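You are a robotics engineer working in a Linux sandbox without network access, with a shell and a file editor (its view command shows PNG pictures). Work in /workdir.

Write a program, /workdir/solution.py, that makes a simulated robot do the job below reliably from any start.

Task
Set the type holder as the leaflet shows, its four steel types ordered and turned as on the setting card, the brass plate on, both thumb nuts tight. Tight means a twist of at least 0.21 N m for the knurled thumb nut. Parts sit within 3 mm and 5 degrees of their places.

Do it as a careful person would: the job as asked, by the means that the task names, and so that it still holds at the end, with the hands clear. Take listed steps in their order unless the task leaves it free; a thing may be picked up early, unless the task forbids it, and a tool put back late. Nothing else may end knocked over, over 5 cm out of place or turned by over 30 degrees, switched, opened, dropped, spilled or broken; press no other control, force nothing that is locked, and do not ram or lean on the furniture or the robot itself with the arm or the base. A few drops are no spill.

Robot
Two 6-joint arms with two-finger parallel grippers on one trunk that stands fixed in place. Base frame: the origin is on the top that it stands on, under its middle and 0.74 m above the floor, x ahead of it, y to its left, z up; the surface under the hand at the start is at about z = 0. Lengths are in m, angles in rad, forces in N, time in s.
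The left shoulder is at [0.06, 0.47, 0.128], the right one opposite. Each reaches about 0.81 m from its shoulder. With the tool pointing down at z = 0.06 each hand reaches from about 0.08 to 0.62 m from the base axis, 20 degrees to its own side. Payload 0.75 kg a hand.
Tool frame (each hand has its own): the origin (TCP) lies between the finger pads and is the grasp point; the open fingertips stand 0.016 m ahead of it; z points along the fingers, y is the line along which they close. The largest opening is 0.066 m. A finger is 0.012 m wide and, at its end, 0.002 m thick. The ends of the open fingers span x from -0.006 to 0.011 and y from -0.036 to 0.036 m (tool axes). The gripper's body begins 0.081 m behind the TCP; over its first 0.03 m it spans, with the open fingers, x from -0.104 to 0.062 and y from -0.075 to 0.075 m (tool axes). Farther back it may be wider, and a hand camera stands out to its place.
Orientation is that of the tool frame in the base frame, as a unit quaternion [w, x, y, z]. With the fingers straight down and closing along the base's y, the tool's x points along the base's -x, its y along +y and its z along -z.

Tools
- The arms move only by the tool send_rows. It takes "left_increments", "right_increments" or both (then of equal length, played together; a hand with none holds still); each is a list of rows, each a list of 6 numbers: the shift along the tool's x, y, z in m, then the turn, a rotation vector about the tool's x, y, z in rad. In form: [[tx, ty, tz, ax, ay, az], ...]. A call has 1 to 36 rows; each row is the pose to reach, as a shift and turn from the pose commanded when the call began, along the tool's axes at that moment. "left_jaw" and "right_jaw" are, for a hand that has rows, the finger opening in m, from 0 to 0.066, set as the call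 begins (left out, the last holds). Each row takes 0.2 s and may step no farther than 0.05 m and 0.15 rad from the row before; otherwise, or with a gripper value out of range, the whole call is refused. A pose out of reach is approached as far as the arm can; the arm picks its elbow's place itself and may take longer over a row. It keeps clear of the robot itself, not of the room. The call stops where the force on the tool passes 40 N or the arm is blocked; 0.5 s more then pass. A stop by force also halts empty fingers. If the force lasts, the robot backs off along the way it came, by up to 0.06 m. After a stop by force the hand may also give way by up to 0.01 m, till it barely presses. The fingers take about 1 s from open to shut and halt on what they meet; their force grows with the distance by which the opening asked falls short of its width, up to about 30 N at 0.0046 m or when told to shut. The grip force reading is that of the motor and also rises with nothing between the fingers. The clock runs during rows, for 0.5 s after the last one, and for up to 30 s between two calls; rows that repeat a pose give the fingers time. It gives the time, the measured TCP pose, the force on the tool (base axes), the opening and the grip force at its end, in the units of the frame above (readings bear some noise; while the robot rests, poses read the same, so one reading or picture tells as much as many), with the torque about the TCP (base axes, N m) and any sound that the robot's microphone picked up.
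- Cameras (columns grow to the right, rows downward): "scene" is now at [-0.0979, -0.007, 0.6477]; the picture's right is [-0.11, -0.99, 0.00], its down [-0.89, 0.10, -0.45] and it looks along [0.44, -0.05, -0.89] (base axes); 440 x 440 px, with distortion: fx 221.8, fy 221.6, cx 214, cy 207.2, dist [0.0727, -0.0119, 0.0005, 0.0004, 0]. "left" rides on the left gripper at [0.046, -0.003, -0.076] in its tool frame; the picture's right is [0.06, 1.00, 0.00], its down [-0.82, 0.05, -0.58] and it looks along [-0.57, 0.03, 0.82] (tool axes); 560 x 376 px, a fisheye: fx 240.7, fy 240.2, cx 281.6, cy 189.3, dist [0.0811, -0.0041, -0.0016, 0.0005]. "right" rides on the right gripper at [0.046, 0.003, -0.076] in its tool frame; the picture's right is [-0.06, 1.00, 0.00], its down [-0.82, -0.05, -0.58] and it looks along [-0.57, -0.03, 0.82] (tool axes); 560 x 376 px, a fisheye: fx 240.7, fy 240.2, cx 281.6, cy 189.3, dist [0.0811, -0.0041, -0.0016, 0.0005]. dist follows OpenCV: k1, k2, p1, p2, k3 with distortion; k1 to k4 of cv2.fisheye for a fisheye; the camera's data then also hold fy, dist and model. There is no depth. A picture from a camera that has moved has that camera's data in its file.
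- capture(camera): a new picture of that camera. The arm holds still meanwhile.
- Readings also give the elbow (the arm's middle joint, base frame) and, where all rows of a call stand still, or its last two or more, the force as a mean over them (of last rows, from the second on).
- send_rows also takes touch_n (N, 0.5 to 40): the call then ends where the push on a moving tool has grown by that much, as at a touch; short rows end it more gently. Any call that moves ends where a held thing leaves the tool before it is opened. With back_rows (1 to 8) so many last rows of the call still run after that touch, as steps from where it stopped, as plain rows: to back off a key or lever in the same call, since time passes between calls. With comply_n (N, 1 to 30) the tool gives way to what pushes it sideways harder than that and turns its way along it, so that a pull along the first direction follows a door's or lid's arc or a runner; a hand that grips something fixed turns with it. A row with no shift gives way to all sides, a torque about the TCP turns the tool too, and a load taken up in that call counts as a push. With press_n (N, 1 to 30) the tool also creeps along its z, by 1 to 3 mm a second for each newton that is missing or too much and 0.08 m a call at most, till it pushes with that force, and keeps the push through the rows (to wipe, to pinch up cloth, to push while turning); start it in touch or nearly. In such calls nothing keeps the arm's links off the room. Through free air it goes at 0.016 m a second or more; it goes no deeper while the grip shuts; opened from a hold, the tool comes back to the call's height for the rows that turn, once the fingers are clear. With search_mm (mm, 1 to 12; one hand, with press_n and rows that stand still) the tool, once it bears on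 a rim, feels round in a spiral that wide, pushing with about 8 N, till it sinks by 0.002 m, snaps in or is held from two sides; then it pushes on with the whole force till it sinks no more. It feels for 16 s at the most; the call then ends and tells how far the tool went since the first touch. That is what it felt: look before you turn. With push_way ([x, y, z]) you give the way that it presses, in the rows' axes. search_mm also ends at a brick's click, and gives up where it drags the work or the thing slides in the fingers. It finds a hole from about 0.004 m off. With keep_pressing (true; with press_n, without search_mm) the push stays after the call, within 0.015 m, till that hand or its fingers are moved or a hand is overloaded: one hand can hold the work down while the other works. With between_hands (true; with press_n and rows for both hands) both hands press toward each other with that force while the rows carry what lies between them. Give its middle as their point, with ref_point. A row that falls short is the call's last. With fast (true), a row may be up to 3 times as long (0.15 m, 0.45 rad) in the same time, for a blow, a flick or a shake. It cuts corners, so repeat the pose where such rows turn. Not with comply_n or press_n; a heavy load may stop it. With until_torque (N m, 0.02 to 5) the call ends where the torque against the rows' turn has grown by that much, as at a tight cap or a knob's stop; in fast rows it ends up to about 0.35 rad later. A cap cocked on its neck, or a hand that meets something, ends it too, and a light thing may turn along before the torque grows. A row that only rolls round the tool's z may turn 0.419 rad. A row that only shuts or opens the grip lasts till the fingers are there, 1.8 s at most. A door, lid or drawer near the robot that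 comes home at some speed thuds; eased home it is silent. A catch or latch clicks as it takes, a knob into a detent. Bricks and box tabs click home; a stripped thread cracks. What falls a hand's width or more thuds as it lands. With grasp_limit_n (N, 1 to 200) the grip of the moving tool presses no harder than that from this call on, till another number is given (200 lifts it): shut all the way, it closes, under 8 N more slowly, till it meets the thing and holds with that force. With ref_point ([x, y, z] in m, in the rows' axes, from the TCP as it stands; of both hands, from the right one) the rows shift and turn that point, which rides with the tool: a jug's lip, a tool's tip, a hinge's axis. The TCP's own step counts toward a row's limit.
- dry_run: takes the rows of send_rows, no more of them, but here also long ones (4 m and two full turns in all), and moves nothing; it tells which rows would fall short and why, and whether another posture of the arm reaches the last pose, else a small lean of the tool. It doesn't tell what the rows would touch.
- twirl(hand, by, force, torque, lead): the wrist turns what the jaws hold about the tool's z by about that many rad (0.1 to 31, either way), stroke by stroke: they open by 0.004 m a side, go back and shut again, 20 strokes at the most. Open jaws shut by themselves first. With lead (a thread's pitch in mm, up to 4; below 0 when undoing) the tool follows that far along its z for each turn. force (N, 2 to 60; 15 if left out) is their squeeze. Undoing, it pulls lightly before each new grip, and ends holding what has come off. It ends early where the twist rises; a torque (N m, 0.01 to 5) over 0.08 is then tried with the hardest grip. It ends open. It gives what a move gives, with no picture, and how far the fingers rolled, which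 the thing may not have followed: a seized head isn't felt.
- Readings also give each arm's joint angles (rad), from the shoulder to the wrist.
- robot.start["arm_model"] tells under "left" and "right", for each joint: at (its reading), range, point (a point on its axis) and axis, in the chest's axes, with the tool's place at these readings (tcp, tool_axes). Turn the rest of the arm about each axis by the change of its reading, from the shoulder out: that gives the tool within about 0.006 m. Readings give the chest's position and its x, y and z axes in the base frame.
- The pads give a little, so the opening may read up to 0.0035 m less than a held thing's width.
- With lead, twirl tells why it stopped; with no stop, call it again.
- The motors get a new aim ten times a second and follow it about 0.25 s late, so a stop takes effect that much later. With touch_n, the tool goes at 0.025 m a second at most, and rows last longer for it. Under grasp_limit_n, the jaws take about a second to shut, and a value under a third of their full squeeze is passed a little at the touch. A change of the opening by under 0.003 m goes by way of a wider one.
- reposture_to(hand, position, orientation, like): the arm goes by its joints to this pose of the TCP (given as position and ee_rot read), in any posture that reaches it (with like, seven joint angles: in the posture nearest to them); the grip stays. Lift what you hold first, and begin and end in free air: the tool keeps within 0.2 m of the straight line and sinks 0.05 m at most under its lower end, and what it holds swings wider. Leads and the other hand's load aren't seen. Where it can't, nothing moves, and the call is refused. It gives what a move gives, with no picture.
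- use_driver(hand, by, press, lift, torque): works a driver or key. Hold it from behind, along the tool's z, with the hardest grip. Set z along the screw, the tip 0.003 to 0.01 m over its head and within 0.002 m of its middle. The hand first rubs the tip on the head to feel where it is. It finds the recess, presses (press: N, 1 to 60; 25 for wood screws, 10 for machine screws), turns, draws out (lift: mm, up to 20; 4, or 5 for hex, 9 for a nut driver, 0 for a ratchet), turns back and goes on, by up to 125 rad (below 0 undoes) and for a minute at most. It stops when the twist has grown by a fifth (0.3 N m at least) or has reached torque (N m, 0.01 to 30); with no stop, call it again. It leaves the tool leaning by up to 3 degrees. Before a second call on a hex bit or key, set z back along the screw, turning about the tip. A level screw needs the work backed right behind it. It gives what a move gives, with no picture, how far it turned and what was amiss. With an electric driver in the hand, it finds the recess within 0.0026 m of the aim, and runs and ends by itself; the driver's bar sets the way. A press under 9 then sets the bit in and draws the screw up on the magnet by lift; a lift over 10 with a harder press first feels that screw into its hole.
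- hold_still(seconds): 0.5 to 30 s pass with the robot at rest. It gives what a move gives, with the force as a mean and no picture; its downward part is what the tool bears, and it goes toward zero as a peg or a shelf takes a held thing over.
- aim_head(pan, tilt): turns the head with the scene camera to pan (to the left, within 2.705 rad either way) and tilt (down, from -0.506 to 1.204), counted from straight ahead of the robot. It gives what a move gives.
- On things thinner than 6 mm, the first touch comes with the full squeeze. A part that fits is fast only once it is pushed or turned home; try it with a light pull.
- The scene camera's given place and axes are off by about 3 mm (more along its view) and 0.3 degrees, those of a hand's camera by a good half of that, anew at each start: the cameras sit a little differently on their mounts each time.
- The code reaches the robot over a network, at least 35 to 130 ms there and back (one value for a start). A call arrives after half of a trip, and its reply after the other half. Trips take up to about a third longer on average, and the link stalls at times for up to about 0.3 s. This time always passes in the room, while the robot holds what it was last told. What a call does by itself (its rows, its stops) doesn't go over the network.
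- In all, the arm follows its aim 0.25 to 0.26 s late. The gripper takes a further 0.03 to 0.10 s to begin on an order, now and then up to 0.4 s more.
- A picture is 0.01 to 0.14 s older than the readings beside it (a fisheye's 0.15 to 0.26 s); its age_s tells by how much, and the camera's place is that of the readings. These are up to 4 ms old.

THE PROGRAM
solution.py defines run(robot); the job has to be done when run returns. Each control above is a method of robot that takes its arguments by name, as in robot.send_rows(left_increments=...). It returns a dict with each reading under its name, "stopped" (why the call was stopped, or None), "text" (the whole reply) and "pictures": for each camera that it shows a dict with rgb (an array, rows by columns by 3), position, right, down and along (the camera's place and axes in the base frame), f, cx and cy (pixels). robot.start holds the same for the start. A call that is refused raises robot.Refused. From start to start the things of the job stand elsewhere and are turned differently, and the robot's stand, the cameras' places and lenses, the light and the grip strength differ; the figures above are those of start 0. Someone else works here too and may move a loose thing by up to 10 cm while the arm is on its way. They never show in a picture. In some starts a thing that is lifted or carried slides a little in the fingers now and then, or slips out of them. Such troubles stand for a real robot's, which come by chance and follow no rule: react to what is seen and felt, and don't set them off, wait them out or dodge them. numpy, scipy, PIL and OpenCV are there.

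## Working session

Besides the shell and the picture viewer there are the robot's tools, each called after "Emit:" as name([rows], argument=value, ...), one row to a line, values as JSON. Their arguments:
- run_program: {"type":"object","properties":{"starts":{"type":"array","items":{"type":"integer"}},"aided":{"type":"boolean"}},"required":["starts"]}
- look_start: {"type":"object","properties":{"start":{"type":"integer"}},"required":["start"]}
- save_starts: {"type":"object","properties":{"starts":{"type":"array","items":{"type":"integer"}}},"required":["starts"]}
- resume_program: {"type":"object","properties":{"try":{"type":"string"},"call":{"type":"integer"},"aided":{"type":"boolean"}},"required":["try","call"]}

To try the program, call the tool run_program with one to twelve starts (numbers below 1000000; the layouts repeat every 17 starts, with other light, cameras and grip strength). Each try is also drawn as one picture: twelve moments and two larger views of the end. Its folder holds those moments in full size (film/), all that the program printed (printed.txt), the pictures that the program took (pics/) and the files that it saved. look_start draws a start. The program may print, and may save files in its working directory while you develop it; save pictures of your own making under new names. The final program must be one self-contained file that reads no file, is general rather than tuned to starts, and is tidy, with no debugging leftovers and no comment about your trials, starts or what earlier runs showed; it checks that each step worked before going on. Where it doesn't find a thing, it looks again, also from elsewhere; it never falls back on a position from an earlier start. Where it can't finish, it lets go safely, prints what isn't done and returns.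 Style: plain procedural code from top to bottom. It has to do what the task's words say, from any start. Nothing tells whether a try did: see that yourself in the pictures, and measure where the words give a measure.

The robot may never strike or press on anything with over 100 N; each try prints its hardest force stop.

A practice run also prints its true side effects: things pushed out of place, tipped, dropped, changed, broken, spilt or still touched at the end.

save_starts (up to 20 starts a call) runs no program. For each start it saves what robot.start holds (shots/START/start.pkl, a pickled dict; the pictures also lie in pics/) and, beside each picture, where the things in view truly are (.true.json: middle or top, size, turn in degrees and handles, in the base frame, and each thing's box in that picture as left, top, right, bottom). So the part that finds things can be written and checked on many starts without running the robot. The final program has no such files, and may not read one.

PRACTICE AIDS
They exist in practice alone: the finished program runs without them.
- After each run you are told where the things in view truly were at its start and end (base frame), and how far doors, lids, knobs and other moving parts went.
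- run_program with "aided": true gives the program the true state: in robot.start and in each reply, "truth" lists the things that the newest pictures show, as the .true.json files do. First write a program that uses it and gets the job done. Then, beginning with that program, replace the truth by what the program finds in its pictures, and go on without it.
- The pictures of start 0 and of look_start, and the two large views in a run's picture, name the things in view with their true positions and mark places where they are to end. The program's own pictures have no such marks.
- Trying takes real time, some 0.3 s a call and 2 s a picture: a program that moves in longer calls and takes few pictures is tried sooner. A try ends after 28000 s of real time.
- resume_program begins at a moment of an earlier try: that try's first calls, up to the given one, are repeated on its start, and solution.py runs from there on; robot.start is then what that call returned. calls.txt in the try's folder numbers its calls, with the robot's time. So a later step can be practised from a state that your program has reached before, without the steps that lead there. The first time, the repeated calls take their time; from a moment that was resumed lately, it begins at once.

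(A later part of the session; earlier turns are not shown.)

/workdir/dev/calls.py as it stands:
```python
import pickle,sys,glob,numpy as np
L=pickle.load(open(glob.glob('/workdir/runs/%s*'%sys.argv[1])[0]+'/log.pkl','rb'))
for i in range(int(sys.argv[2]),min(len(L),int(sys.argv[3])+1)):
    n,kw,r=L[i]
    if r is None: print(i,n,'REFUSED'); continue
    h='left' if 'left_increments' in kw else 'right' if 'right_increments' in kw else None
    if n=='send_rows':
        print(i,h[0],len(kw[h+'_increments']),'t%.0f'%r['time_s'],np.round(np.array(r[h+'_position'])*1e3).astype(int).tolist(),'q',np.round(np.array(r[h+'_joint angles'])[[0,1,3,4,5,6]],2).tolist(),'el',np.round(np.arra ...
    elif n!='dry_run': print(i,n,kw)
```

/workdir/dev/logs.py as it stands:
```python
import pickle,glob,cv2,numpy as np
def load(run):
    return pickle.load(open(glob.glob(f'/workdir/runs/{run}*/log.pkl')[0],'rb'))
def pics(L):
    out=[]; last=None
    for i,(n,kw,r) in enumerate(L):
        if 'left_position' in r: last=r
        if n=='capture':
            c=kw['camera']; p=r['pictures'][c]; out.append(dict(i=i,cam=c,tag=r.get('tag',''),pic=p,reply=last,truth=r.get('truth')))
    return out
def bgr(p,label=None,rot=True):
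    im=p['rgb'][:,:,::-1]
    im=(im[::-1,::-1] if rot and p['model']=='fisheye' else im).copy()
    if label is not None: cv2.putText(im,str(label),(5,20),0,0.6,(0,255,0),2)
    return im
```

```bash
cd /workdir; python3 dev/calls.py 018_start46 100 205 | cut -c1-200; dev/n.sh 018_start46 . 200 | awk '{n=substr($1,2)+0} n>=60 && n<=185' | grep -v "dry run"; grep -m2 -A0 "^#18[45]" runs/018_start46/notes.txt; ls runs/018_start48; head -c 1500 runs/018_start48/notes.txt; cat dev/n.sh
```

```text
100 l 8 t164 [270, 235, 60] q [0.73, -0.14, 2.37, 0.31, 0.62, 2.52] el  F [0, 0, -5] w16.8  
101 capture {'camera': 'left'}
103 l 3 t166 [268, 232, 136] q [0.73, -0.28, 2.22, 0.25, 0.91, 2.6] el  F [-1, 0, -4] w16.8  
104 l 26 t172 [155, 120, 133] q [1.26, 0.16, 1.7, 0.08, 1.45, 0.57] el  F [-2, 5, -2] w16.8  
105 l 8 t174 [115, 80, 132] q [1.42, 0.37, 1.42, 0.02, 1.68, -0.12] el  F [-1, 7, -2] w16.8  
106 l 5 t175 [112, 83, 54] q [1.42, 0.43, 1.59, 0.03, 1.42, -0.12] el  F [0, -1, 1] w16.8  
107 capture {'camera': 'left'}
108 l 3 t177 [112, 81, 27] q [1.42, 0.49, 1.59, 0.03, 1.38, -0.12] el  F [0, 0, 1] w16.8  
109 l 8 t179 [112, 81, 19] q [1.42, 0.51, 1.6, 0.03, 1.36, -0.12] el  F [0, 0, 1] w16.8  
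110 l 2 t180 [112, 81, 18] q [1.42, 0.51, 1.6, 0.04, 1.36, -0.12] el  F [0, -2, 2] w30.3  
111 l 7 t183 [110, 85, 52] q [1.42, 0.45, 1.57, 0.04, 1.45, -0.12] el  F [0, 0, -4] w30.3  
113 l 4 t185 [110, 84, 136] q [1.42, 0.36, 1.42, 0.04, 1.7, -0.13] el  F [0, 0, -3] w30.3  
114 l 19 t189 [212, 460, 291] q [-0.06, -0.64, 1.92, 0.1, 1.89, -0.03] el  F [-2, 0, -4] w30.3  
136 l 18 t204 [126, 103, 186] q [1.26, -0.37, 2.34, 0.68, 0.39, -0.78] el  F [-1, 1, 0] w30.3  
137 l 7 t206 [130, 92, 60] q [1.29, 0.0, 2.55, -0.53, -0.38, 0.41] el  F [-2, -1, 2] w32.1  
138 capture {'camera': 'left'}
139 l 11 t208 [137, 102, 47] q [1.37, -0.02, 2.48, 0.1, -0.05, -0.26] el  F [0, 1, -4] w32.1  ["left hand out of reach, approached as far as the arm can: row 4 (row 4: the arm can't take that pose fro
140 l 10 t211 [141, 93, 34] q [1.23, 0.13, 2.57, 2.66, 0.55, -2.87] el  F [-1, 4, 16] w32.3  
141 l 2 t212 [141, 92, 33] q [1.23, 0.13, 2.57, 2.65, 0.56, -2.87] el  F [1, 2, 27] w31.9  
142 l 15 t214 [130, 87, 35] q [1.38, 0.09, 2.24, 0.08, 0.37, -0.24] el  F [1, 2, 1] w31.9 in row 9 (left hand): the force on the tool passed its limit at 46  
143 capture {'camera': 'left'}
144 l 9 t217 [124, 89, 102] q [1.37, -0.05, 2.14, 0.1, 0.64, -0.25] el  F [-1, 0, -4] w31.9  
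146 l 2 t218 [124, 88, 139] q [1.37, -0.11, 2.06, 0.09, 0.76, -0.24] el  F [0, 1, -3] w31.9  
147 l 19 t223 [215, 461, 302] q [-0.04, -0.64, 1.88, 0.08, 1.89, -0.02] el  F [-2, 0, -3] w31.9  
148 capture {'camera': 'scene'}
150 l 17 t231 [113, 74, 132] q [1.4, 0.19, 1.65, 0.07, 1.32, -0.01] el  F [-1, 5, -1] w31.9  
151 l 3 t233 [113, 68, 132] q [1.41, 0.19, 1.66, 0.07, 1.3, -0.01] el  F [2, -7, 0] w49.9  
152 capture {'camera': 'left'}
154 l 19 t240 [217, 459, 290] q [-0.06, -0.63, 1.92, 0.1, 1.87, -0.04] el  F [-2, -1, -3] w49.9  
172 l 18 t251 [125, 79, 183] q [1.3, -0.29, 2.28, 0.63, 0.35, -0.7] el  F [-1, 5, 0] w49.9  
173 l 7 t253 [122, 66, 68] q [1.35, 0.04, 2.47, -0.46, -0.33, 0.37] el  F [-2, 0, 2] w32.3  
174 capture {'camera': 'left'}
175 l 2 t255 [130, 73, 51] q [1.31, 0.08, 2.5, -0.49, -0.4, 0.38] el  F [-1, -2, 3] w32.3  
176 l 3 t256 [128, 74, 21] q [1.32, 0.19, 2.51, -0.35, -0.51, 0.23] el  F [0, -1, 3] w32.3  
177 l 2 t257 [128, 74, 20] q [1.32, 0.19, 2.51, -0.35, -0.51, 0.23] el  F [0, 0, 3] w32.3  
178 capture {'camera': 'left'}
179 l 2 t258 [129, 71, 22] q [1.32, 0.2, 2.5, -0.35, -0.51, 0.23] el  F [-1, 4, 2] w32.3  
180 l 2 t259 [128, 72, 21] q [1.32, 0.2, 2.51, -0.34, -0.51, 0.22] el  F [0, -2, 3] w32.3  
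181 l 2 t261 [128, 72, 21] q [1.32, 0.2, 2.51, -0.34, -0.51, 0.22] el  F [1, -2, 3] w17.0  
182 l 8 t263 [125, 72, 60] q [1.32, 0.04, 2.49, -0.5, -0.36, 0.4] el  F [0, 0, -5] w17.0  
183 capture {'camera': 'left'}
194 l 7 t269 [130, 73, 111] q [1.31, -0.08, 2.52, -0.47, -0.42, 0.37] el  F [3, -5, -3] w17.0  
197 l 2 t270 [127, 74, 143] q [1.3, -0.18, 2.49, -0.69, -0.32, 0.6] el  F [0, 0, -5] w17.0  
198 l 2 t272 [125, 73, 139] q [1.31, -0.16, 2.52, -0.51, -0.41, 0.4] el  F [1, -1, 1] w17.0  
199 l 6 t273 [125, 71, 60] q [1.32, 0.05, 2.48, -0.53, -0.36, 0.44] el  F [0, 6, -1] w17.0  
200 capture {'camera': 'left'}
201 l 3 t275 [126, 70, 30] q [1.33, 0.16, 2.49, -0.37, -0.45, 0.26] el  F [0, -2, 2] w17.0  
202 l 8 t277 [126, 70, 21] q [1.33, 0.2, 2.5, -0.33, -0.5, 0.23] el  F [0, 0, 4] w17.0  
203 l 2 t278 [123, 70, 20] q [1.34, 0.2, 2.5, -0.34, -0.5, 0.23] el  F [-1, 1, 3] w30.0  
204 l 8 t281 [122, 73, 55] q [1.33, 0.06, 2.48, -0.51, -0.35, 0.41] el  F [1, 0, -4] w30.0  
#62 locate K [0. -0.4 0.7 -0.2 0. -0.7] 0.63
#63 shut K left [0.6 0.4 -0.3 0.1 0.1 -0.9] 17.10 32.90
#65 in hand [0.1 0. 1.9 -0.7 -0.1 -0. ] 0.58 width 17.10
#70 in hand [-0.2 -0. 0.1 0.2 0.2 0.1] 0.55 width 17.10
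#70 holder [0.2 3.9 0.8 0.4 0.1 -0.2] 0.64
#74 in hand [0.1 0.8 0.8 0.4 -0.1 -0. ] 0.55 width 17.10
#74 holder [0.2 -0.1 -0.5 -0.1 0.1 0.1] 0.59
#74 off [-0.4 1.1 26.1 0.7 0.1 -0.2]
#77 settled [1.3 -0.3 21.4 -0.1 0.1 0.1]
#78 lowered [0.4 -0.6 16.1 -0.1 -0.1 0. ] [0.0, 0.5, 9.6]
#79 press 6 {'search_mm': 4} (left hand): SANK ['went: [-0.0006, 0.0007, -0.0135]'] [-0.1, 0.4, 0.0]
#79 after [-0.5 -0.2 2.6 -0.5 -0.2 0. ] [-0.1, 0.4, 0.0]
#80 in hand [-0.1 -0.9 -0.4 -0.8 0.1 0. ] 0.55 width 17.10
#80 holder [0. -1.2 -0.1 -0. 0. 0. ] 0.56
#80 seen after [-0.6 -0. 2.3 -1.2 -0. 0. ]
#83 holder [-0.2 0.4 0.3 -0. 0. -0.1] 0.64
#83 seated K [-0.2 0.2 1.4 -0.1 0. 0.2] 0.69
#86 take fallen left relay 0.53 lean 0.33 [274. 226.1 -0. ] [120. 90. 0.]
#92 locate fallen [1.3 -0.7 -3.3 -0.3 0.6 0.3] 0.67
#96 locate fallen [-0.4 -0. -0.3 -0.1 0.1 -0. ] 0.64
#99 shut fallen left [0.6 1. -1.3 0.3 0.2 -0.2] 16.80 32.60
#101 in hand [1.8 -0.3 2.9 0.1 -1.9 -0.2] 0.65 width 16.80
#107 in hand [-0.1 -0.1 -0.2 -0.1 0.6 0.1] 0.69 width 16.80
#109 press 2 {} None [] [0.2, 0.1, 1.3]
#109 put down [-1.4 0.5 3.5 0.3 -0.3 -0.3]
#129 take fallen left direct 0.01 lean 0.92 [119.5 88.6 0. ] [90. 189. 20.]
#138 locate fallen [-1.9 -5. 5. -0.5 0.7 -2.6] 0.67
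#143 locate fallen [1.9 3.5 0.7 -0.1 0.1 7.2] 0.17
#143 TROUBLE the fallen is not where it was
#144 search ('4', 'fallen') 0
#152 examine [118.1 69.8 -0. ] fallen 0.62 7 0.78
#165 take fallen left direct 0.31 lean 0.92 [112.6 65. -0. ] [90. 189. 20.]
#174 locate fallen [-1.4 -1.9 1.4 0.5 0.3 -0. ] 0.76
#178 locate fallen [-0.5 0.5 -0.3 0. 0.2 -0. ] 0.70
#181 shut fallen left [-0.2 0.3 0.6 -0.1 0.1 -0.1] 17.00 32.70
#183 in hand [-0.7 -0. 0.2 -0. 0.6 -0.1] 0.56 width 17.00
#184 dry run: 11 row 3, 4, 5, 6, 7, 8, 9, 10, 11 (row 3: the arm can't take that pose from this posture; short by 0.015 m and 0.209 rad; an
#185 dry run: 14 row 3, 4, 5, 6, 7, 8, 9, 10, 12, 13, 14 (row 3: the arm can't take that pose from this posture; short by 0.019 m and 0.157
calls.txt
film
film.png
log.pkl
notes.txt
pics
printed.txt
solution.py
#0 mount left [ 2.8  0.1 -2.1] 0.92
#0 mount right [-1.2 -1.6 -2.1] 0.93
#10 mount right [-1.5 -1.6 -1.2] 0.95
#10 calibrate right [-6.5  5.5  1.6  1.2 -0.1  1.8] 0.79
#15 mount left [ 2.6  0.2 -1.7] 0.94
#15 calibrate left [ 9.9 11.6 -8.   3.9 -4.1 -5.2] 0.82
#19 examine [135.3 236.4   0. ] 3 0.69 3 0.91
#23 examine [ 17.4 265.9  -0. ] K 0.82 K 0.90
#27 examine [167.4 176.6   0. ] 7 0.75 7 0.93
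#33 examine [  52.8 -181.3   -0. ] nut 0.70 3 0.64
#37 examine [ 381.5 -103.     0. ] 4 0.56 4 0.92
#43 examine [372.5   3.5   0. ] nut 0.53 3 0.60
#54 take K left direct 0.40 lean 0.00 [ 18.9 268.1  -0. ] [248.7 -18.1  24. ]
#58 locate K [-1.4  0.1 -0.7 -0.  -0.2 -0.7] 0.78
#62 locate K [ 0.2  0.1  0.1  0.1  0.  -0.1] 0.74
#65 shut K left [-0.3 -0.2 -0.5 -0.3 -0.1  0.4] 17.40 29.90
#67 in hand [ 1.1 -0.1  0.7 -0.3 -0.1  0.1] 0.66 width 17.40
#73 in hand [-0.8  0.  -1.5  0.1 -0.  -0.1] 0.70 width 17.40
#73 holder [ 1.2 -0.3  3.8 -0.3  0.5 -0.2] 0.73
#77 in hand [ 0.5  0.  -0.3  0.  -0.4 -0.1] 0.67 width 17.40
#77 holder [-0.4 -0.1  0.3  0.1  0.1 -0. ] 0.69
#77 off [-0.6  0.8 19.7  0.4 -0.2 -0.4]
#80 settled [-0.2 -0.  20.6  0.1 -0.1 -0.3]
#81 lowered [ 0.2 -0.5 10.3 -0.1 -0.1  0.1] [-1.1, 1.1, 1.5]
#82 after [ 0.3 -0.3  2.4 -0.2 -0.2  0.2] [1.6, -2.3, 7.6]
#83 in hand [ 3.  -0.1  0.4 -0.2 -4.5 -0.1] 0.61 width 17.40
#83 holder [ 0.1  0.1  0.3  0.1  0.1 -0. ] 0.69
#83 seen after [ 3.2 -0.5  2.6 -0.4 -4.7  0.2]
#86 holder [ 0.3 -0.5 -0.4 -0.   0.1  0.1] 0.72
#86 seated K [ 0.1 -0.3 -0.7#!/bin/sh
# notes of a run from a pattern on, shortened
sed -n "/$2/,\$p" /workdir/runs/$1*/notes.txt | sed -e 's/stopped in row [0-9]* //; s/; the commanded pose is now the measured one//g; s/the [a-z]* tool went since the first touch/went/; s/it sank and bears again, or is held from two sides/SANK/; s/  */ /g; s/\[ /[/g' | cut -c1-${3:-230}
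```

```bash
cd /workdir; cat > dev/g.sh <<'E'
#!/bin/sh
# notes of a run that match a pattern, between two call numbers
awk -v a=${3:-0} -v b=${4:-99999} '{n=substr($1,2)+0} n>=a && n<=b' /workdir/runs/$1*/notes.txt | grep -E "$2" | sed -e 's/stopped in row [0-9]* //; s/; the commanded pose is now the measured one//g; s/the [a-z]* tool went since the first touch/went/; s/it sank and bears again, or is held from two sides/SANK/; s/  */ /g; s/\[ /[/g' | cut -c1-${5:-170}
E
chmod +x dev/g.sh; dev/g.sh 018_start48 'take|TROUBLE|search|examine|shut|put down|in hand' 86 | head -70
```

```text
#100 take 4 right direct 0.51 lean 0.15 [381.7 -103.8 0. ] [248.6 7.9 24. ]
#112 shut 4 right [0.3 -0.4 0.9 -0.1 -0.1 0.1] 17.50 29.90
#113 TROUBLE the 4 has slipped out of the fingers
#115 search ('4', 'fallen') 0
#123 examine [383.7 -104.5 -0. ] 4 0.57 4 0.93
#134 take 4 right direct 0.76 lean 0.00 [386.4 -104.4 -0. ] [248.6 7.9 24. ]
#145 shut 4 right [-0.7 -0.2 -0.6 0. 0.1 0.1] 17.40 30.30
#146 TROUBLE the 4 has slipped out of the fingers
#148 search ('4', 'fallen') 0
#157 examine [408.8 -104.6 0. ] fallen 0.50 7 0.69
#161 take fallen right relay 0.37 lean 0.33 [405.7 -116.7 0. ] [120. -60. 0.]
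#165 TROUBLE the fallen is not where it was
#166 search ('4', 'fallen') 0
#175 examine [350.7 -50.5 -0. ] fallen 0.55 7 0.74
#179 take fallen right relay 0.42 lean 0.00 [352.2 -57.4 -0. ] [90. 90. 0.]
#191 shut fallen right [0.9 -1. -1.6 0.2 -0. -0.2] 17.30 29.70
#193 in hand [-0.6 -0.2 -0.6 -0.1 -0.7 0.2] 0.64 width 17.30
#198 in hand [-0.4 -0. -4.8 -0. 1.8 -0. ] 0.69 width 17.30
#200 put down [0.8 -2.3 1. -0.5 -0.5 -0.2]
#216 take fallen left direct 0.08 lean 0.65 [91.1 92.2 0. ] [90. -279. 20.]
#229 shut fallen left [0.5 0.9 -0.3 -0.3 -0. 0.1] 17.10 29.60
#231 in hand [3.1 -0. 4.3 0.2 -8.5 0.1] 0.70 width 17.10
#232 TROUBLE the left arm has no free way
#233 TROUBLE there is no room to put the fallen down
#233 TROUBLE there is no room to put the fallen down
#233 TROUBLE there is no room to put the fallen down
#233 TROUBLE there is no room to put the fallen down
#233 TROUBLE there is no room to put the fallen down
#233 TROUBLE there is no room to put the fallen down
#233 TROUBLE there is no room to put the fallen down
#233 TROUBLE there is no room to put the fallen down
#233 TROUBLE there is no room to put the fallen down
#233 TROUBLE there is no room to put the fallen down
#233 TROUBLE there is no room to put the fallen down
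#233 TROUBLE there is no room to put the fallen down
```

View /workdir/runs/018_start48/film.png

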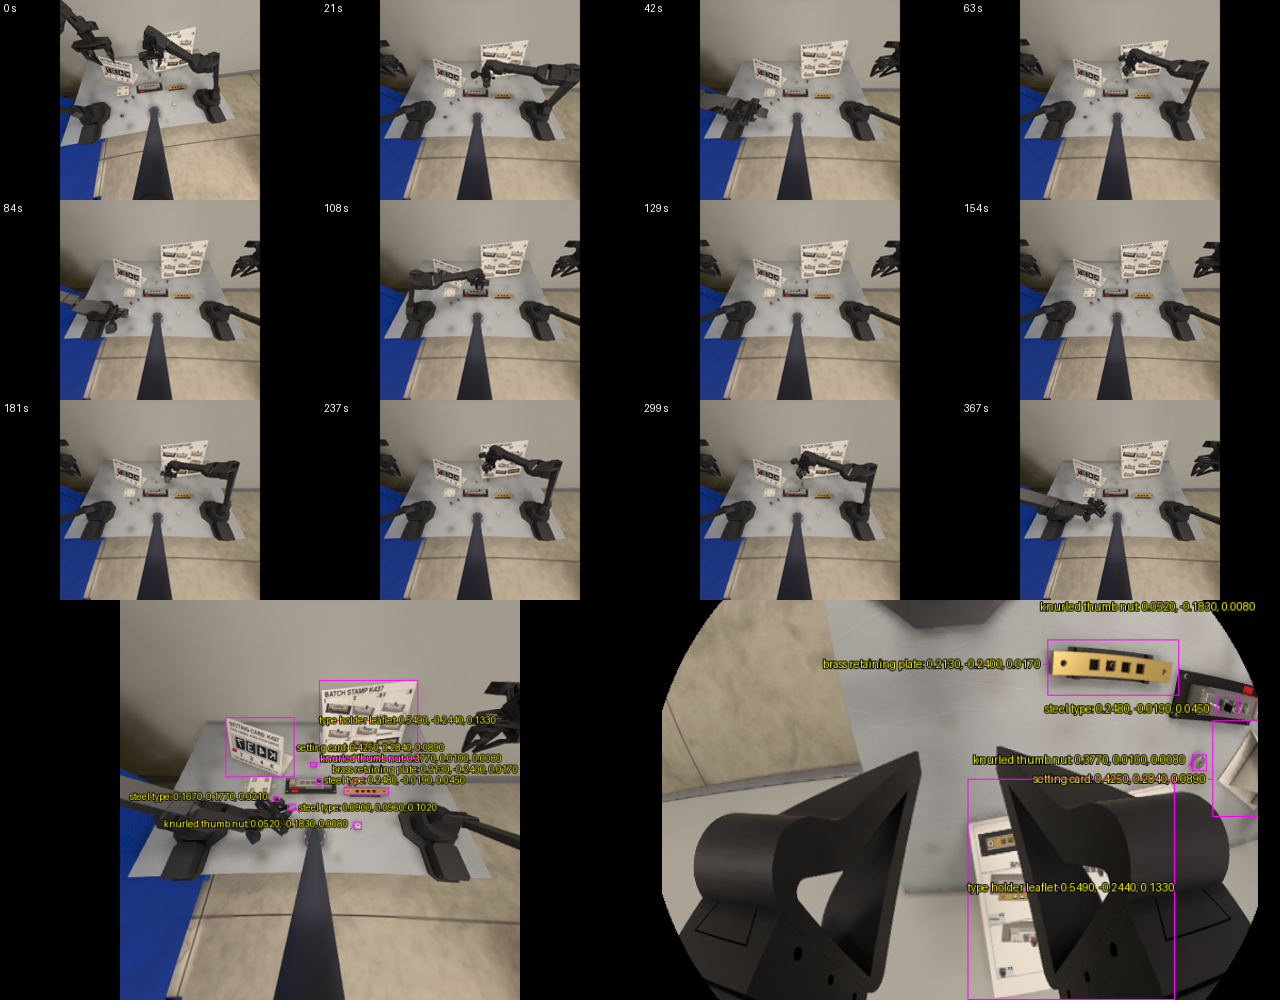

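```bash
cd /workdir; python3 dev/calls.py 018_start48 100 115 | cut -c1-220; python3 dev/calls.py 018_start48 134 147 | cut -c1-220; python3 dev/calls.py 018_start48 216 240 | cut -c1-220; dev/g.sh 018_start48 . 200 232 200; grep -n "slip\|left the" runs/018_start48/calls.txt | head
```

```text
102 r 13 t133 [383, -107, 129] q [0.89, 0.41, 1.33, -0.13, 1.32, 0.92] el  F [-4, -6, -2] w50.2  
103 r 5 t135 [379, -99, 78] q [0.91, 0.45, 1.46, -0.13, 1.13, 0.96] el  F [1, 0, 2] w31.8  
104 capture {'camera': 'right'}
105 r 2 t136 [380, -99, 62] q [0.91, 0.47, 1.47, -0.13, 1.1, 0.96] el  F [1, 2, 3] w31.8  
106 r 3 t138 [381, -98, 33] q [0.9, 0.51, 1.5, -0.13, 1.03, 0.97] el  F [0, 2, 2] w31.8  
107 r 2 t138 [380, -101, 32] q [0.9, 0.51, 1.51, -0.13, 1.02, 0.98] el  F [5, 6, -2] w31.8  
108 r 2 t140 [380, -101, 32] q [0.9, 0.51, 1.51, -0.13, 1.02, 0.98] el  F [4, 6, -1] w31.8  
109 capture {'camera': 'right'}
110 r 2 t141 [380, -101, 32] q [0.9, 0.51, 1.51, -0.13, 1.02, 0.98] el  F [4, 5, -2] w31.8  
111 r 2 t142 [380, -101, 33] q [0.9, 0.51, 1.52, -0.13, 1.02, 0.98] el  F [5, 7, -1] w31.8  
112 r 2 t143 [378, -102, 33] q [0.9, 0.51, 1.52, -0.13, 1.02, 0.98] el  F [2, 2, 1] w17.5  
113 r 7 t146 [377, -104, 71] q [0.9, 0.45, 1.48, -0.12, 1.12, 0.96] el  F [-1, -2, -1] w0.0 in row 7 (right hand): the held thing left the tool; the commanded  
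114 r 2 t147 [377, -104, 71] q [0.9, 0.45, 1.48, -0.12, 1.12, 0.96] el  F [0, -2, 0] w14.0  
115 r 5 t149 [376, -107, 97] q [0.9, 0.43, 1.42, -0.12, 1.23, 0.96] el  F [0, 0, -3] w14.0  
136 r 20 t172 [378, -99, 140] q [0.86, 0.46, 1.2, 0.01, 1.46, -2.11] el  F [2, 3, -2] w50.1  
137 r 5 t174 [381, -102, 73] q [0.85, 0.51, 1.36, 0.0, 1.26, -2.12] el  F [0, 0, 2] w32.3  
138 capture {'camera': 'right'}
139 r 2 t175 [380, -102, 64] q [0.85, 0.51, 1.39, 0.01, 1.22, -2.12] el  F [1, 1, 1] w32.3  
140 r 3 t176 [382, -101, 35] q [0.85, 0.56, 1.42, 0.01, 1.15, -2.11] el  F [1, 1, 2] w32.3  
141 r 2 t177 [379, -103, 32] q [0.85, 0.55, 1.44, 0.01, 1.13, -2.11] el  F [6, 6, -2] w32.3  
142 r 2 t178 [379, -103, 33] q [0.85, 0.55, 1.44, 0.01, 1.13, -2.11] el  F [4, 7, -2] w32.3  
143 capture {'camera': 'right'}
144 r 2 t180 [379, -101, 35] q [0.86, 0.55, 1.43, 0.01, 1.14, -2.11] el  F [-5, -6, 0] w32.3  
145 r 2 t181 [379, -101, 35] q [0.86, 0.55, 1.42, 0.01, 1.15, -2.11] el  F [-5, -6, 0] w17.4  
146 r 7 t183 [377, -102, 75] q [0.86, 0.49, 1.38, 0.01, 1.25, -2.11] el  F [0, -1, -3] w0.2  
147 r 2 t185 [377, -102, 76] q [0.86, 0.49, 1.38, 0.01, 1.25, -2.11] el  F [1, -2, -3] w13.9  
218 l 26 t348 [146, 253, 210] q [1.62, -0.53, 2.21, -0.51, 1.4, -1.02] el  F [1, -1, 2] w30.1  
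219 l 12 t351 [92, 92, 138] q [1.79, -0.08, 2.13, -0.82, 0.89, -1.79] el  F [1, 4, 0] w30.1  
220 l 5 t353 [83, 74, 68] q [1.79, 0.1, 2.22, -1.06, 0.69, -1.45] el  F [0, 0, 3] w31.9  
221 capture {'camera': 'left'}
222 l 3 t355 [88, 86, 52] q [1.79, 0.11, 2.27, -1.11, 0.66, -1.4] el  F [-1, -1, 3] w31.9  
223 l 3 t356 [87, 84, 23] q [1.78, 0.19, 2.29, -1.24, 0.61, -1.24] el  F [0, 0, 3] w31.9  
224 l 2 t357 [87, 84, 21] q [1.79, 0.2, 2.29, -1.25, 0.61, -1.23] el  F [-1, 1, 5] w32.2  
225 l 2 t358 [87, 84, 21] q [1.79, 0.2, 2.29, -1.25, 0.61, -1.23] el  F [0, 1, 6] w31.8  
226 capture {'camera': 'left'}
227 l 2 t360 [85, 84, 22] q [1.78, 0.19, 2.29, -1.25, 0.6, -1.23] el  F [-1, -4, -4] w32.3  
228 l 2 t361 [85, 84, 20] q [1.78, 0.19, 2.3, -1.26, 0.59, -1.23] el  F [-2, 3, 6] w32.0  
229 l 2 t362 [83, 84, 20] q [1.79, 0.19, 2.3, -1.26, 0.59, -1.23] el  F [-1, 0, 5] w17.1  
230 l 8 t364 [86, 87, 60] q [1.78, 0.08, 2.27, -1.07, 0.65, -1.46] el  F [0, 0, -5] w17.1  
231 capture {'camera': 'left'}
233 l 7 t367 [89, 90, 115] q [1.78, -0.05, 2.2, -0.88, 0.78, -1.71] el  F [0, 0, -4] w17.1  
#200 press 2 {} None [] [0.2, 6.0, -0.4]
#200 put down [0.8 -2.3 1. -0.5 -0.5 -0.2]
#216 take fallen left direct 0.08 lean 0.65 [91.1 92.2 0. ] [90. -279. 20.]
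#221 locate fallen [1.2 -6. -4.6 -0.4 -0.5 0. ] 0.62
#226 locate fallen [0.8 0.6 0.4 0.1 -0. -1.1] 0.56
#229 shut fallen left [0.5 0.9 -0.3 -0.3 -0. 0.1] 17.10 29.60
#231 in hand [3.1 -0. 4.3 0.2 -8.5 0.1] 0.70 width 17.10
#232 dry run: 18 row 18 (row 18: joint 2 at its end (1 is at the shoulder); short by 0.009 m and 0.017 rad; no clear posture reaches the la
#232 TROUBLE the left arm has no free way
```

```bash
cd /workdir; ls runs | tr '\n' ' '; echo; for d in runs/01[5-8]_*; do echo "$d: $(grep TROUBLE $d/notes.txt 2>/dev/null | sed 's/TROUBLE //; s/the //g' | cut -c1-50 | head -6 | tr '\n' ';')"; done
```

```text
002_start1 003_start0 004_start0 005_start0 005_start4 006_start0 006_start10 006_start2 006_start3 007_start17 007_start18 007_start19 007_start20 007_start21 007_start22 007_start23 007_start24 007_start25 008_start0 009_start2 009_start3 010_start2 010_start3 011_start3 012_start2 012_start3 013_start2 014_start2 015_start2 016_start2 017_start0 017_start3 017_start5 017_start8 018_start35 018_start36 018_start38 018_start39 018_start40 018_start41 018_start42 018_start43 018_start44 018_start46 018_start47 018_start48 
runs/015_start2: 
runs/016_start2: 
runs/017_start0: 
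runs/017_start3: 
runs/017_start5: #230 nut does not sit in its place;#243 fingers did not close on nut;#310 open fingers met something;#423 fingers did not close on nut;#443 right arm has no free way;#453 right arm has no free way;
runs/017_start8: #151 fingers did not close on fallen;
runs/018_start35: #520 nut is not tight on plate;
runs/018_start36: #348 fingers slip on nut;
runs/018_start38: #118 4 has slipped out of fingers;
runs/018_start39: #257 plate does not go in;#284 plate is not where it was;#338 nut is not where it was;
runs/018_start40: #38 left arm was stopped on its way (stopped in ro;#40 left arm was stopped on its way (stopped in ro;#42 left arm was stopped on its way (stopped in ro;#44 left arm was stopped on its way (stopped in ro;#46 left arm was stopped on its way (stopped in ro;#48 left arm was stopped on its way (stopped in ro;
runs/018_start41: #37 left arm was stopped on its way (stopped in ro;#74 left arm was stopped on its way (stopped in ro;#107 left arm was stopped on its way (stopped in r;#140 left arm was stopped on its way (stopped in r;#173 left arm was stopped on its way (stopped in r;#206 left arm was stopped on its way (stopped in r;
runs/018_start42: #175 no hand can grip fallen;#176 no hand can grip fallen;#177 no hand can grip fallen;#178 no hand can grip fallen;#179 no hand can grip fallen;#180 no hand can grip fallen;
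runs/018_start43: #143 4 does not go in;
runs/018_start44: 
runs/018_start46: #143 fallen is not where it was;#193 left arm has no free way;#214 left arm has no free way;#225 left arm has no free way;#235 left arm has no free way;#245 left arm has no free way;
runs/018_start47: #195 7 is not where it was;
runs/018_start48: #113 4 has slipped out of fingers;#146 4 has slipped out of fingers;#165 fallen is not where it was;#232 left arm has no free way;#233 there is no room to put fallen down;#233 there is no room to put fallen down;
```

```bash
cd /workdir; cat dev/rec.py dev/play.py dev/calls.py build.sh; sed -n 1,60p dev/lib.py
```

```text
import pickle, time, traceback
class Rec:
    def __init__(s,robot):
        s._r=robot; s.start=robot.start; s.Refused=robot.Refused; s.log=[('start',{},robot.start)]; s.f=open('notes.txt','w')
    def __getattr__(s,n):
        f=getattr(s._r,n)
        def g(**kw):
            try: r=f(**kw)
            except s.Refused as e: s.log.append((n,kw,None)); note('REFUSED',n,str(e)[:200]); raise
            s.log.append((n,kw,r)); return r
        return g
    def dump(s): pickle.dump(s.log,open('log.pkl','wb'))
def note(*a):
    R=state['robot']; np.set_printoptions(precision=1,suppress=True,linewidth=200)
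    print('#%d'%(len(R.log)-1),*[('%.2f'%x if isinstance(x,float) else x) for x in a],file=R.f,flush=True)
def mm(step): return np.r_[step[:3]*1e3,np.degrees(step[3:])]
_run=run
def run(robot):
    robot=Rec(robot)
    try: _run(robot)
    except Exception: print(traceback.format_exc()[-700:])
    finally: robot.dump()
"""Replays a try's log through that try's own solution.py (or the present sources), keeping every sighting."""
import sys,os,glob,pickle,io
sys.path.insert(0,'/workdir/dev')
_lib=open('/workdir/dev/lib.py').read()
class End(BaseException): pass
class Player:
    class Refused(Exception): pass
    def __init__(s,log,upto): s.L=log; s.start=log[0][2]; s.i=0; s.upto=upto; s.log=[log[0]]; s.f=io.StringIO()
    def __getattr__(s,n):
        def g(**kw):
            if s.i>=s.upto or s.i+1>=len(s.L): raise End('end')
            if s.L[s.i+1][0]!=n: raise End('mismatch at %d: %s vs %s'%(s.i+1,n,s.L[s.i+1][0]))
            s.i+=1; s.log.append(s.L[s.i])
            if s.L[s.i][2] is None: raise s.Refused()
            return s.L[s.i][2]
        return g
    def dump(s): pass
def play(run,upto=10**9,fresh=False,patch=''):
    d=glob.glob(f'/workdir/runs/{run}*')[0]; G=globals()
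    exec(_lib.replace("if f<os.environ.get('UPTO','9')","if False"). replace("cv2.setNumThreads(1)","import cv2,numpy as np; cv2.setNumThreads(1)"),G)
    exec(compile(open('/workdir/solution.py' if fresh else d+'/solution.py').read(),'solution','exec'),G)
    exec(patch,G)
    G['L']=L=pickle.load(open(d+'/log.pkl','rb')); P=G['P']=Player(L,upto); G['Rec']=lambda r:r; G['S']=S=[]
    f0=G['fit']
    def fit(view,form,pose,expected,doubt,*a,**k):
        r=f0(view,form,pose,expected,doubt,*a,**k)
        name=[n for n,s in SHAPES.items() if s is form]
        S.append(dict(i=P.i,view={k:v for k,v in view.items() if k in('rgb','mask','camera','model','dist','f','fy','cx','cy','hand')},form=form,name=name[0] if name else '?',start=pose,expected=expected,pose=r[0],score=r[1])); return r
    G['fit']=fit
    try: G['run'](P)
    except End as e: print(e)
def show(calls,out='/workdir/v/a.png',cols=4,scale=3,box=60,best=True,names=None,**kw):
    ims=[]
    for i in calls:
        ss=[s for s in S if s['i']==i and (names is None or s['name'] in names)]
        if best: ss=[max([s for s in ss if s['name']==n],key=lambda s:s['score']) for n in dict.fromkeys(s['name'] for s in ss)]
        ims+=[overlay(s['view'],[(s['form'],s['pose'])],scale,box,'%d %s %.2f'%(i,s['name'],s['score']),**kw) for s in ss]
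    mont(ims,cols,out)
import pickle,sys,glob,numpy as np
L=pickle.load(open(glob.glob('/workdir/runs/%s*'%sys.argv[1])[0]+'/log.pkl','rb'))
for i in range(int(sys.argv[2]),min(len(L),int(sys.argv[3])+1)):
    n,kw,r=L[i]
    if r is None: print(i,n,'REFUSED'); continue
    h='left' if 'left_increments' in kw else 'right' if 'right_increments' in kw else None
    if n=='send_rows':
        print(i,h[0],len(kw[h+'_increments']),'t%.0f'%r['time_s'],np.round(np.array(r[h+'_position'])*1e3).astype(int).tolist(),'q',np.round(np.array(r[h+'_joint angles'])[[0,1,3,4,5,6]],2).tolist(),'el',np.round(np.array(r[h+'_elbow'])*1e3).astype(int).tolist() if len(sys.argv)>4 else '','F',np.round(r[h+'_wrist_force']).astype(int).tolist(),'w%.1f'%(r[h+'_grip_width']*1e3),(r['stopped'] or '')[8:75],[l[:140] for l in r['text'].split('\n') if 'short' in l or 'heard' in l] or '')
    elif n!='dry_run': print(i,n,kw)
#!/bin/sh
# dev: with notes and a log; final: without
cd /workdir
if [ "$1" = final ]; then cat src/*.py | grep -v '^ *note(' > solution.py; else cat src/*.py dev/rec.py $2 > solution.py; fi
python3 -m py_compile solution.py
import sys,os,json,time; sys.path.insert(0,'/workdir/dev')
for f in sorted(os.listdir('/workdir/src')):
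    if f<os.environ.get('UPTO','9'): exec(compile(open('/workdir/src/'+f).read(),f,'exec'))
from logs import *
from mont import mont
from crop import crop
cv2.setNumThreads(1)
np.set_printoptions(precision=4,suppress=True,linewidth=180)
def overlay(view,items,scale=3,box=None,label=None,pad=15,gamma=0.8,showmask=False,dot=16):
    im=view['rgb'][:,:,::-1].copy()
    if showmask: im[view['mask']==0]=im[view['mask']==0]//2+np.array([60,0,0],np.uint8)
    outs=[outline(view,m,p) for m,p in items]
    outs=[[a[view['mask'][nearest(view,o[1])]>0] for a in o] for o in outs]
    if box is None:
        allp=np.vstack([o[1] for o in outs]+[np.zeros((0,2))])
        if not len(allp): allp=np.array([[280,188.]])
        box=(int(allp[:,0].min()-pad),int(allp[:,1].min()-pad),int(allp[:,0].max()+pad),int(allp[:,1].max()+pad))
    elif isinstance(box,str): box=(0,0,im.shape[1],im.shape[0])
    elif np.isscalar(box):
        c=outs[0][1].mean(0) if len(outs[0][1]) else np.array([280,188]); c=c.astype(int); box=(c[0]-box,c[1]-box,c[0]+box,c[1]+box)
    o=crop(im,*box,scale,grid=False,gamma=gamma)
    for e,px,n in outs:
        for ee,q in zip(e,px):
            c={0:(0,255,255),1:(0,255,0),-1:(255,120,0)}[int(ee[12])]
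            if dot: cv2.circle(o,(int((q[0]-box[0])*scale*16),int((q[1]-box[1])*scale*16)),dot,c,-1,cv2.LINE_AA,4)
    if view['model']=='fisheye': o=o[::-1,::-1].copy()
    if label is not None: cv2.putText(o,str(label),(3,14),0,0.5,(0,0,255),2)
    return o
def truth_of(s):
    T={}
    for c in ('scene','left','right'):
        for t in json.load(open(f'/workdir/shots/{s%17}/pics/000_{c}.true.json'))['things']: T.setdefault((t['name'],tuple(t['centre'])),t)
    T=list(T.values()); g=lambda n:[t for t in T if n in t['name']]
    P=lambda t,z=0:upright(*t['centre'][:2],z,np.radians(t['yaw']+90))
    p=g('plate')[0]['centre']
    return dict(types=[P(t) for t in g('steel')],lying=[t['centre'][2]<.015 for t in g('steel')],nuts=[P(t) for t in g('nut')],plate=P(g('plate')[0],.014),card=P(g('card')[0]),leaflet=P(g('leaflet')[0]),
                holder=upright(round((p[0]+.037)*20)/20,round((p[1]+.26+.03)*20)/20-.03,0,0))
def param_fit(make,d,items,free,reaches,sig=0.003):
    # items: [view, pose, expected, doubt]
    d=dict(d); d0=dict(d)
    for reach in reaches:
        m=make(d); E=m['edges']; m2=dict(m,edges=np.c_[E,np.arange(len(E))])
        ms=[make(dict(d,**{k:d[k]+1e-7}))['edges'] for k in free]; D=np.array([(e[:,:3]-E[:,:3])/1e-7 if len(e)==len(E) else 0*E[:,:3] for e in ms]); n=len(free); blocks=[]
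        for v,pose,exp,doubt in items:
            e,px,nr=outline(v,m2,pose); k=v['mask'][nearest(v,px)]>0; e,px,nr=e[k],px[k],nr[k]
            o,pw=match(v,e,px,nr,reach)
            push=np.array([((project(v,e[:,:3]+1e-5*a,pose)-px)*nr).sum(1) for a in np.eye(3)]).T/1e-5
            Pi=np.linalg.inv(doubt)
            blocks.append((-o,np.c_[push,np.cross(e[:,:3],push)],(D[:,e[:,15].astype(int)]*push).sum(2).T,pw*e[:,14],Pi@step_between(exp,pose),Pi,e[:,14].sum()))
        sd=np.zeros(n); sp=np.zeros((len(items),6))
        for sc in (.6,.4,.3,.3):
            A=np.eye(n)/sig**2; bb=np.array([d[k]-d0[k] for k in free])/sig**2; st=[]
            for i,(r,jp,jd,w,pull,Pi,_) in enumerate(blocks):
                w=w/(1+((r+jp@sp[i]+jd@sd)/(sc*reach))**2)**2
                Hp=(jp.T*w)@jp+Pi; Hx=(jp.T*w)@jd; gp=(jp.T*w)@r+pull; Hi=np.linalg.inv(Hp)
                A+=(jd.T*w)@jd-Hx.T@Hi@Hx; bb+=(jd.T*w)@r-Hx.T@Hi@gp; st.append((Hi,Hx,gp))
            sd=-np.linalg.solve(A,bb); sp=np.array([-Hi@(gp+Hx@sd) for Hi,Hx,gp in st])
        for k,s in zip(free,sd): d[k]+=s
        for it,s in zip(items,sp): it[1]=nudged(it[1],s)
    print('score',round(np.mean([(w*np.exp(-(r+jp@s+jd@sd)**2)).sum()/t for (r,jp,jd,w,_,_,t),s in zip(blocks,sp)]),3),{k:round(float(v)*1000,2) for k,v in d.items() if k in free})
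```

```bash
cd /workdir; echo 39; dev/g.sh 018_start39 . 215 350 150 | grep -v "dry run"; 
```

```text
39
#218 in hand [0.1 -0.3 -0.2 -0.2 -0.1 0. ] 0.65 width 17.20
#218 holder [0.2 0.3 0.4 -0. 0.1 -0. ] 0.67
#218 off [2.4 -0.2 21.7 -0. -0.3 0.5]
#219 settled [0.6 0.2 20. -0.1 0. -0.1]
#220 lowered [0.1 0.2 9.3 0.2 0.1 0.3] [0.9, -0.7, 1.0]
#221 after [0.3 0.2 0.3 0. -0.2 -0. ] [0.7, 1.4, 6.3]
#222 in hand [0. 0.7 -0.5 1.6 0. 0. ] 0.57 width 17.20
#222 holder [-0.2 0.1 0.5 -0.1 0.1 -0. ] 0.65
#222 seen after [0.5 0.8 -0.7 1.8 -0.2 0. ]
#225 holder [0.2 0.1 -0.4 0. -0. 0. ] 0.74
#225 seated 7 [0.2 -0.1 0.3 0.1 0.2 0. ] 0.65
#239 take plate right direct 0.18 lean 0.00 [65.9 -311.1 14. ] [101.2 -25.4 50. ]
#243 locate plate [-4.8 1.2 2.8 0.4 -0. 0.2] 0.67
#248 locate plate [-0.2 0.6 -0.5 -0.3 0. 0. ] 0.62
#250 shut plate right [-0.2 0.4 1.2 -0.1 0.5 0. ] 32.10 33.10
#252 in hand [-0.2 -2.4 -0.7 1.5 -0. -0.1] 0.13 width 32.20
#252 in hand [0.1 2.3 -0.3 27.5 0. 0.3] 0.51 width 32.20
#257 in hand [0.1 -0.3 -1.8 18.4 -0.1 0.2] 0.44 width 32.10
#257 in hand [0.1 -2. -2.4 18.4 -0.1 0.2] 0.49 width 32.10
#257 holder [-1. -1.4 -4.4 -0.4 0.3 -0. ] 0.76
#257 TROUBLE the plate does not go in
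#264 in hand [-0.1 0.4 2.1 -10.5 0.1 -2. ] 0.32 width 32.20
#264 in hand [-0.1 -1.4 2.9 -24.6 0.2 -0.1] 0.50 width 32.20
#266 press 2 {} None [] [-0.2, -2.2, 0.0]
#266 put down [0.3 0.1 26.4 -6.2 -0.2 0.1]
#279 take plate right direct 0.48 lean 0.00 [61.1 -310.9 14. ] [101.2 -25.4 50. ]
#284 locate plate [16.3 -4.2 3.1 0.9 -0. 4.5] 0.11
#284 TROUBLE the plate is not where it was
#285 search ('plate',) 0
#300 take plate right direct 0.72 lean 0.00 [81.4 -268. 14. ] [101.2 -25.4 50. ]
#304 locate plate [-3.9 6.1 1.9 0.5 -0.2 0.4] 0.79
#308 locate plate [-0.5 0.9 -0.3 -0.1 0.1 0.1] 0.68
#310 shut plate right [-1.2 -0.4 0.6 0.4 -0. -0.3] 31.70 32.90
#312 in hand [0.1 -0. -0.3 -0.1 -0. -0.3] 0.56 width 31.70
#317 in hand [0. 0.5 0.1 -0.4 -0. 0.1] 0.49 width 31.70
#317 holder [0.1 -1.1 -0.3 -0.2 0. 0.1] 0.63
#321 in hand [0. 0.4 0. -0.1 0. 0. ] 0.49 width 31.70
#321 holder [0.3 0.3 -0.2 -0. -0.1 -0. ] 0.67
#321 off [-0.3 -0.7 26.5 -0.4 0.3 0.1]
#324 settled [0.2 0.5 24.1 -0. -0.1 0.1]
#325 lowered [0.3 1.1 14.2 0.1 -0.1 -0.2] [0.2, 0.2, -0.8]
#326 after [0.1 1.1 0.1 0.3 -0.1 -0.2] [0.8, 1.7, 3.2]
#327 in hand [0.1 -2. 0.1 0. 0.1 0.1] 0.59 width 31.70
#327 holder [-0.5 0.6 -0.3 0.1 -0.1 0. ] 0.68
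#327 seen after [0.6 -1.4 0.4 0.3 0.1 -0.2]
#330 holder [0.4 -0.3 0.4 -0. -0. -0. ] 0.79
#330 seated plate [-0.5 -0.5 -0.5 0.2 -0. -0.1] 0.69
#333 take nut right direct 0.00 lean 0.00 [72.1 -223.6 0. ] [101.1 -111.4 62. ]
#338 locate nut [-17.1 -18.9 -0.1 -0. 0. -3.4] 0.15
#338 TROUBLE the nut is not where it was
#350 take nut right direct 0.02 lean 0.00 [-64.5 -264. 0. ] [101.1 -111.4 62. ]
```

```bash
cd /workdir; echo 43; dev/g.sh 018_start43 . 95 165 150 | grep -v "dry run"; echo 35; dev/g.sh 018_start35 . 500 560 150 | grep -v "dry run"; echo 36; dev/g.sh 018_start36 . 300 385 150 | grep -v "dry run"
```

```text
43
#103 take 4 left direct 0.56 lean 0.00 [330.3 84.6 0. ] [249. -35.8 24. ]
#107 locate 4 [-1.8 -0. 1.9 0. 0.6 -1.4] 0.70
#111 locate 4 [-0.2 -0.5 0.4 0.1 0.1 0.6] 0.67
#114 shut 4 left [-0.6 0.1 1.2 0.1 -0.1 0.3] 17.00 32.50
#116 in hand [-0.3 0.8 -0.5 0.2 0.1 -0. ] 0.66 width 17.00
#122 in hand [0.2 0.5 0.5 0.5 -0.1 -0.1] 0.71 width 17.00
#122 holder [2.1 -0.4 0.6 -0.2 0.2 0.1] 0.61
#126 in hand [0. -0.4 0. -0.6 0. -0. ] 0.59 width 17.00
#126 holder [0.1 -0. -0.2 0.1 0.2 0. ] 0.56
#126 off [-0.4 0.3 20.2 -0.5 -0.1 -0.2]
#129 settled [1.1 0. 20.4 0.1 -0.1 0.2]
#130 lowered [1. -2. 11.8 -0.3 -0.3 0.2] [0.2, -0.9, 2.1]
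#131 after [0.6 -2.1 1. -0.6 -0.3 -0. ] [2.3, -6.5, 6.5]
#132 in hand [-0.2 -0.4 1.2 -1.7 0.1 0.1] 0.45 width 17.00
#132 in hand [-0.2 9.2 1.5 11.5 0.2 0. ] 0.49 width 17.00
#132 holder [0.1 0.1 0.1 0. 0.1 0. ] 0.58
#132 seen after [0.2 7.1 2.3 10.8 -0.2 0. ]
#136 in hand [0.2 -4.4 -0.2 -1.8 -0.1 -0.1] 0.39 width 17.00
#136 in hand [-0. -10.3 0.8 -13.6 0. -0.1] 0.63 width 17.00
#136 holder [0.1 0.2 -0.8 0.1 -0. -0. ] 0.62
#136 off [0.2 -9.8 26.5 -13.7 -0. 0.1]
#139 settled [0.1 0.4 18.4 0.2 0.1 0.1]
#140 lowered [0.3 -0.8 17.2 -0.6 -0.3 -0. ] [3.8, -9.6, 4.0]
#141 press 6 {'search_mm': 4} (left hand): SANK ['went: [-0.0003, -0.0018, -0.0152]'] [-1.1, 4.1, -0.5]
#141 after [0.7 -3.4 1.9 -1.9 -1. -0.1] [-1.1, 4.1, -0.5]
#142 in hand [0. 0.5 0.8 0.3 0. 0.1] 0.42 width 17.00
#142 in hand [0.1 -7.5 -3.9 -17.9 -0.1 0.1] 0.56 width 17.00
#142 holder [0.2 -1.2 0.8 -0.2 -0.1 -0. ] 0.59
#142 seen after [0.7 -9.9 -2.6 -19.6 -0.9 -0.1]
#143 TROUBLE the 4 does not go in
#151 in hand [0.2 -1.4 -2.3 -2.1 0.1 0.2] 0.42 width 17.00
#151 in hand [0. 7.1 6.6 19.5 0. 0.1] 0.72 width 17.00
#153 press 2 {} None [] [-1.1, 2.5, 0.7]
#153 put down [-1.7 2.3 0.7 -0. 0.4 -0.2]
35
#502 stroke 2.69 0.10 [2.3 -0.7 1.3] [1.4, 1.6, 5.9] None
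#510 stroke 2.60 -0.28 [2.4 -0.6 -1.5] [-1.1, -2.1, -0.4] (right hand): the torque grew by the amount asked; t
#511 twist 2.605 0.25 26.50 [248.4 50. 77.5] []
#512 twist 2.644 0.26 26.50 [248.3 50. 77.5] []
#513 twist 2.679 0.29 26.50 [248.2 50. 77.5] []
#514 twist 2.709 0.29 26.60 [248.2 50. 77.5] []
#515 twist 2.750 0.23 26.60 [248.1 50. 77.5] []
#516 twist 2.778 0.41 26.60 [248. 49.8 77.5] []
#517 twist 2.812 0.35 26.60 [248. 49.7 77.5] []
#519 tightened True 37.88
#520 holder [-0.2 -0. -1. 0.1 0.1 -0.1] 0.75
#520 seated nut [0.2 -0.2 3.4 0.1 0. 0. ] 0.47
#520 TROUBLE the nut is not tight on the plate
#528 rolls left -2.70 2.70
#531 holder [-1.5 0.5 -0.3 0.4 -1. -0.4] 0.60
#535 stroke -2.67 -0.29 [1.7 -0.3 -0.4] [0.8, -1.9, 0.1] (left hand): the torque grew by the amount asked; the
#536 twist -2.659 0.27 26.30 [247.7 50.4 78.6] []
#537 twist -2.631 0.38 26.30 [247.8 50.5 78.6] []
#538 twist -2.594 0.29 26.30 [247.8 50.5 78.7] []
#539 twist -2.560 0.35 26.40 [247.7 50.1 78.7] []
#540 twist -2.532 0.36 26.40 [247.6 49.9 78.6] []
#542 tightened True 0.17
#543 holder [-0.6 -0.1 0.1 -0. -0.1 0.1] 0.66
#543 seated nut [0.8 0.1 -0.5 -0.1 0.2 -0. ] 0.58
36
#300 lowered [1.1 -0.2 7.7 0.1 -0.2 -0.2] [1.1, -0.4, 9.8]
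#301 press 6 {'search_mm': 3} (right hand): SANK ['went: [-0.0025, 0.0039, -0.0081]'] [0.5, 0.8, -0.4]
#301 after [-3. 1.9 -0.5 0. -0.5 -0.2] [0.5, 0.8, -0.4]
#302 in hand [-0.1 -0.1 0.1 -0.1 0. 0. ] 0.65 width 26.30
#302 holder [-0.1 0.3 0. 0.1 0.1 0. ] 0.64
#302 seen after [-2.9 1.6 -0.4 -0.1 -0.6 -0.3]
#305 holder [0.4 -1. -0.2 -0.2 -0. -0.1] 0.70
#305 seated nut [-1.1 0.2 2.1 -0.1 -0.2 -0. ] 0.58
#311 rolls right -2.70 2.70
#314 holder [0.6 2.7 -0.9 0.2 -0.6 0.1] 0.60
#318 stroke -2.44 -0.26 [-3. 0.5 -4.7] [0.9, 2.7, 0.4] (right hand): the torque grew by the amount asked; th
#319 twist -2.428 0.15 25.30 [253.8 36.7 74.3] []
#320 twist -2.391 0.09 25.30 [253.8 36.7 74.3] []
#321 twist -2.355 0.16 25.40 [253.7 36.7 74.3] []
#322 twist -2.324 0.18 25.40 [253.7 36.8 74.3] []
#323 twist -2.287 0.17 25.40 [253.7 36.8 74.3] []
#324 twist -2.253 0.22 25.40 [253.9 37.1 74.4] []
#325 twist -2.217 0.20 25.40 [253.9 37.1 74.4] []
#326 twist -2.182 0.20 25.40 [253.9 37.1 74.4] []
#327 twist -2.150 0.21 25.40 [253.9 37.2 74.4] []
#328 twist -2.116 0.27 25.40 [253.9 37.2 74.4] []
#329 twist -2.079 0.24 25.40 [253.8 37.3 74.4] []
#330 twist -2.047 0.26 25.40 [253.8 37.3 74.4] []
#331 twist -2.009 0.30 25.40 [253.8 37.3 74.4] []
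#332 twist -1.972 0.29 25.40 [253.8 37.4 74.4] []
#333 twist -1.938 0.23 25.40 [253.8 37.4 74.4] []
#334 twist -1.901 0.34 25.40 [253.8 37.4 74.4] []
#335 twist -1.871 0.31 25.40 [253.8 37.5 74.4] []
#336 twist -1.833 0.34 25.40 [253.8 37.5 74.4] []
#337 twist -1.800 0.31 25.40 [253.8 37.6 74.4] []
#338 twist -1.764 0.31 25.40 [253.8 37.6 74.4] []
#339 twist -1.729 0.34 25.40 [253.8 37.6 74.2] []
#340 twist -1.698 0.35 25.40 [253.8 37.6 74.2] []
#341 twist -1.662 0.34 25.40 [253.7 37.6 74.2] []
#342 twist -1.627 0.32 25.40 [253.7 37.7 74.2] []
#343 twist -1.595 0.28 25.40 [253.7 37.7 74.2] []
#344 twist -1.559 0.32 25.40 [253.8 37.8 74.2] []
#345 twist -1.523 0.28 25.40 [253.8 37.8 74.2] []
#346 twist -1.491 0.31 25.40 [253.8 37.8 74.2] []
#347 twist -1.447 0.28 25.40 [253.8 37.9 74.1] []
#348 twist -1.410 0.32 25.40 [253.8 37.9 74.1] []
#348 TROUBLE the fingers slip on the nut
#359 rolls left -2.70 2.70
#362 holder [2.2 -0.3 -1.4 -0.7 0.6 0.1] 0.74
#367 stroke 2.68 0.09 [-1.7 0.2 -1.7] [1.0, -2.3, -5.0] None
#375 stroke 2.70 0.08 [-2.5 0.7 -1.3] [-2.8, 3.6, 0.0] None
#383 stroke 2.69 0.10 [-1.8 -0.1 -0.9] [-3.1, 7.4, 2.0] None
```

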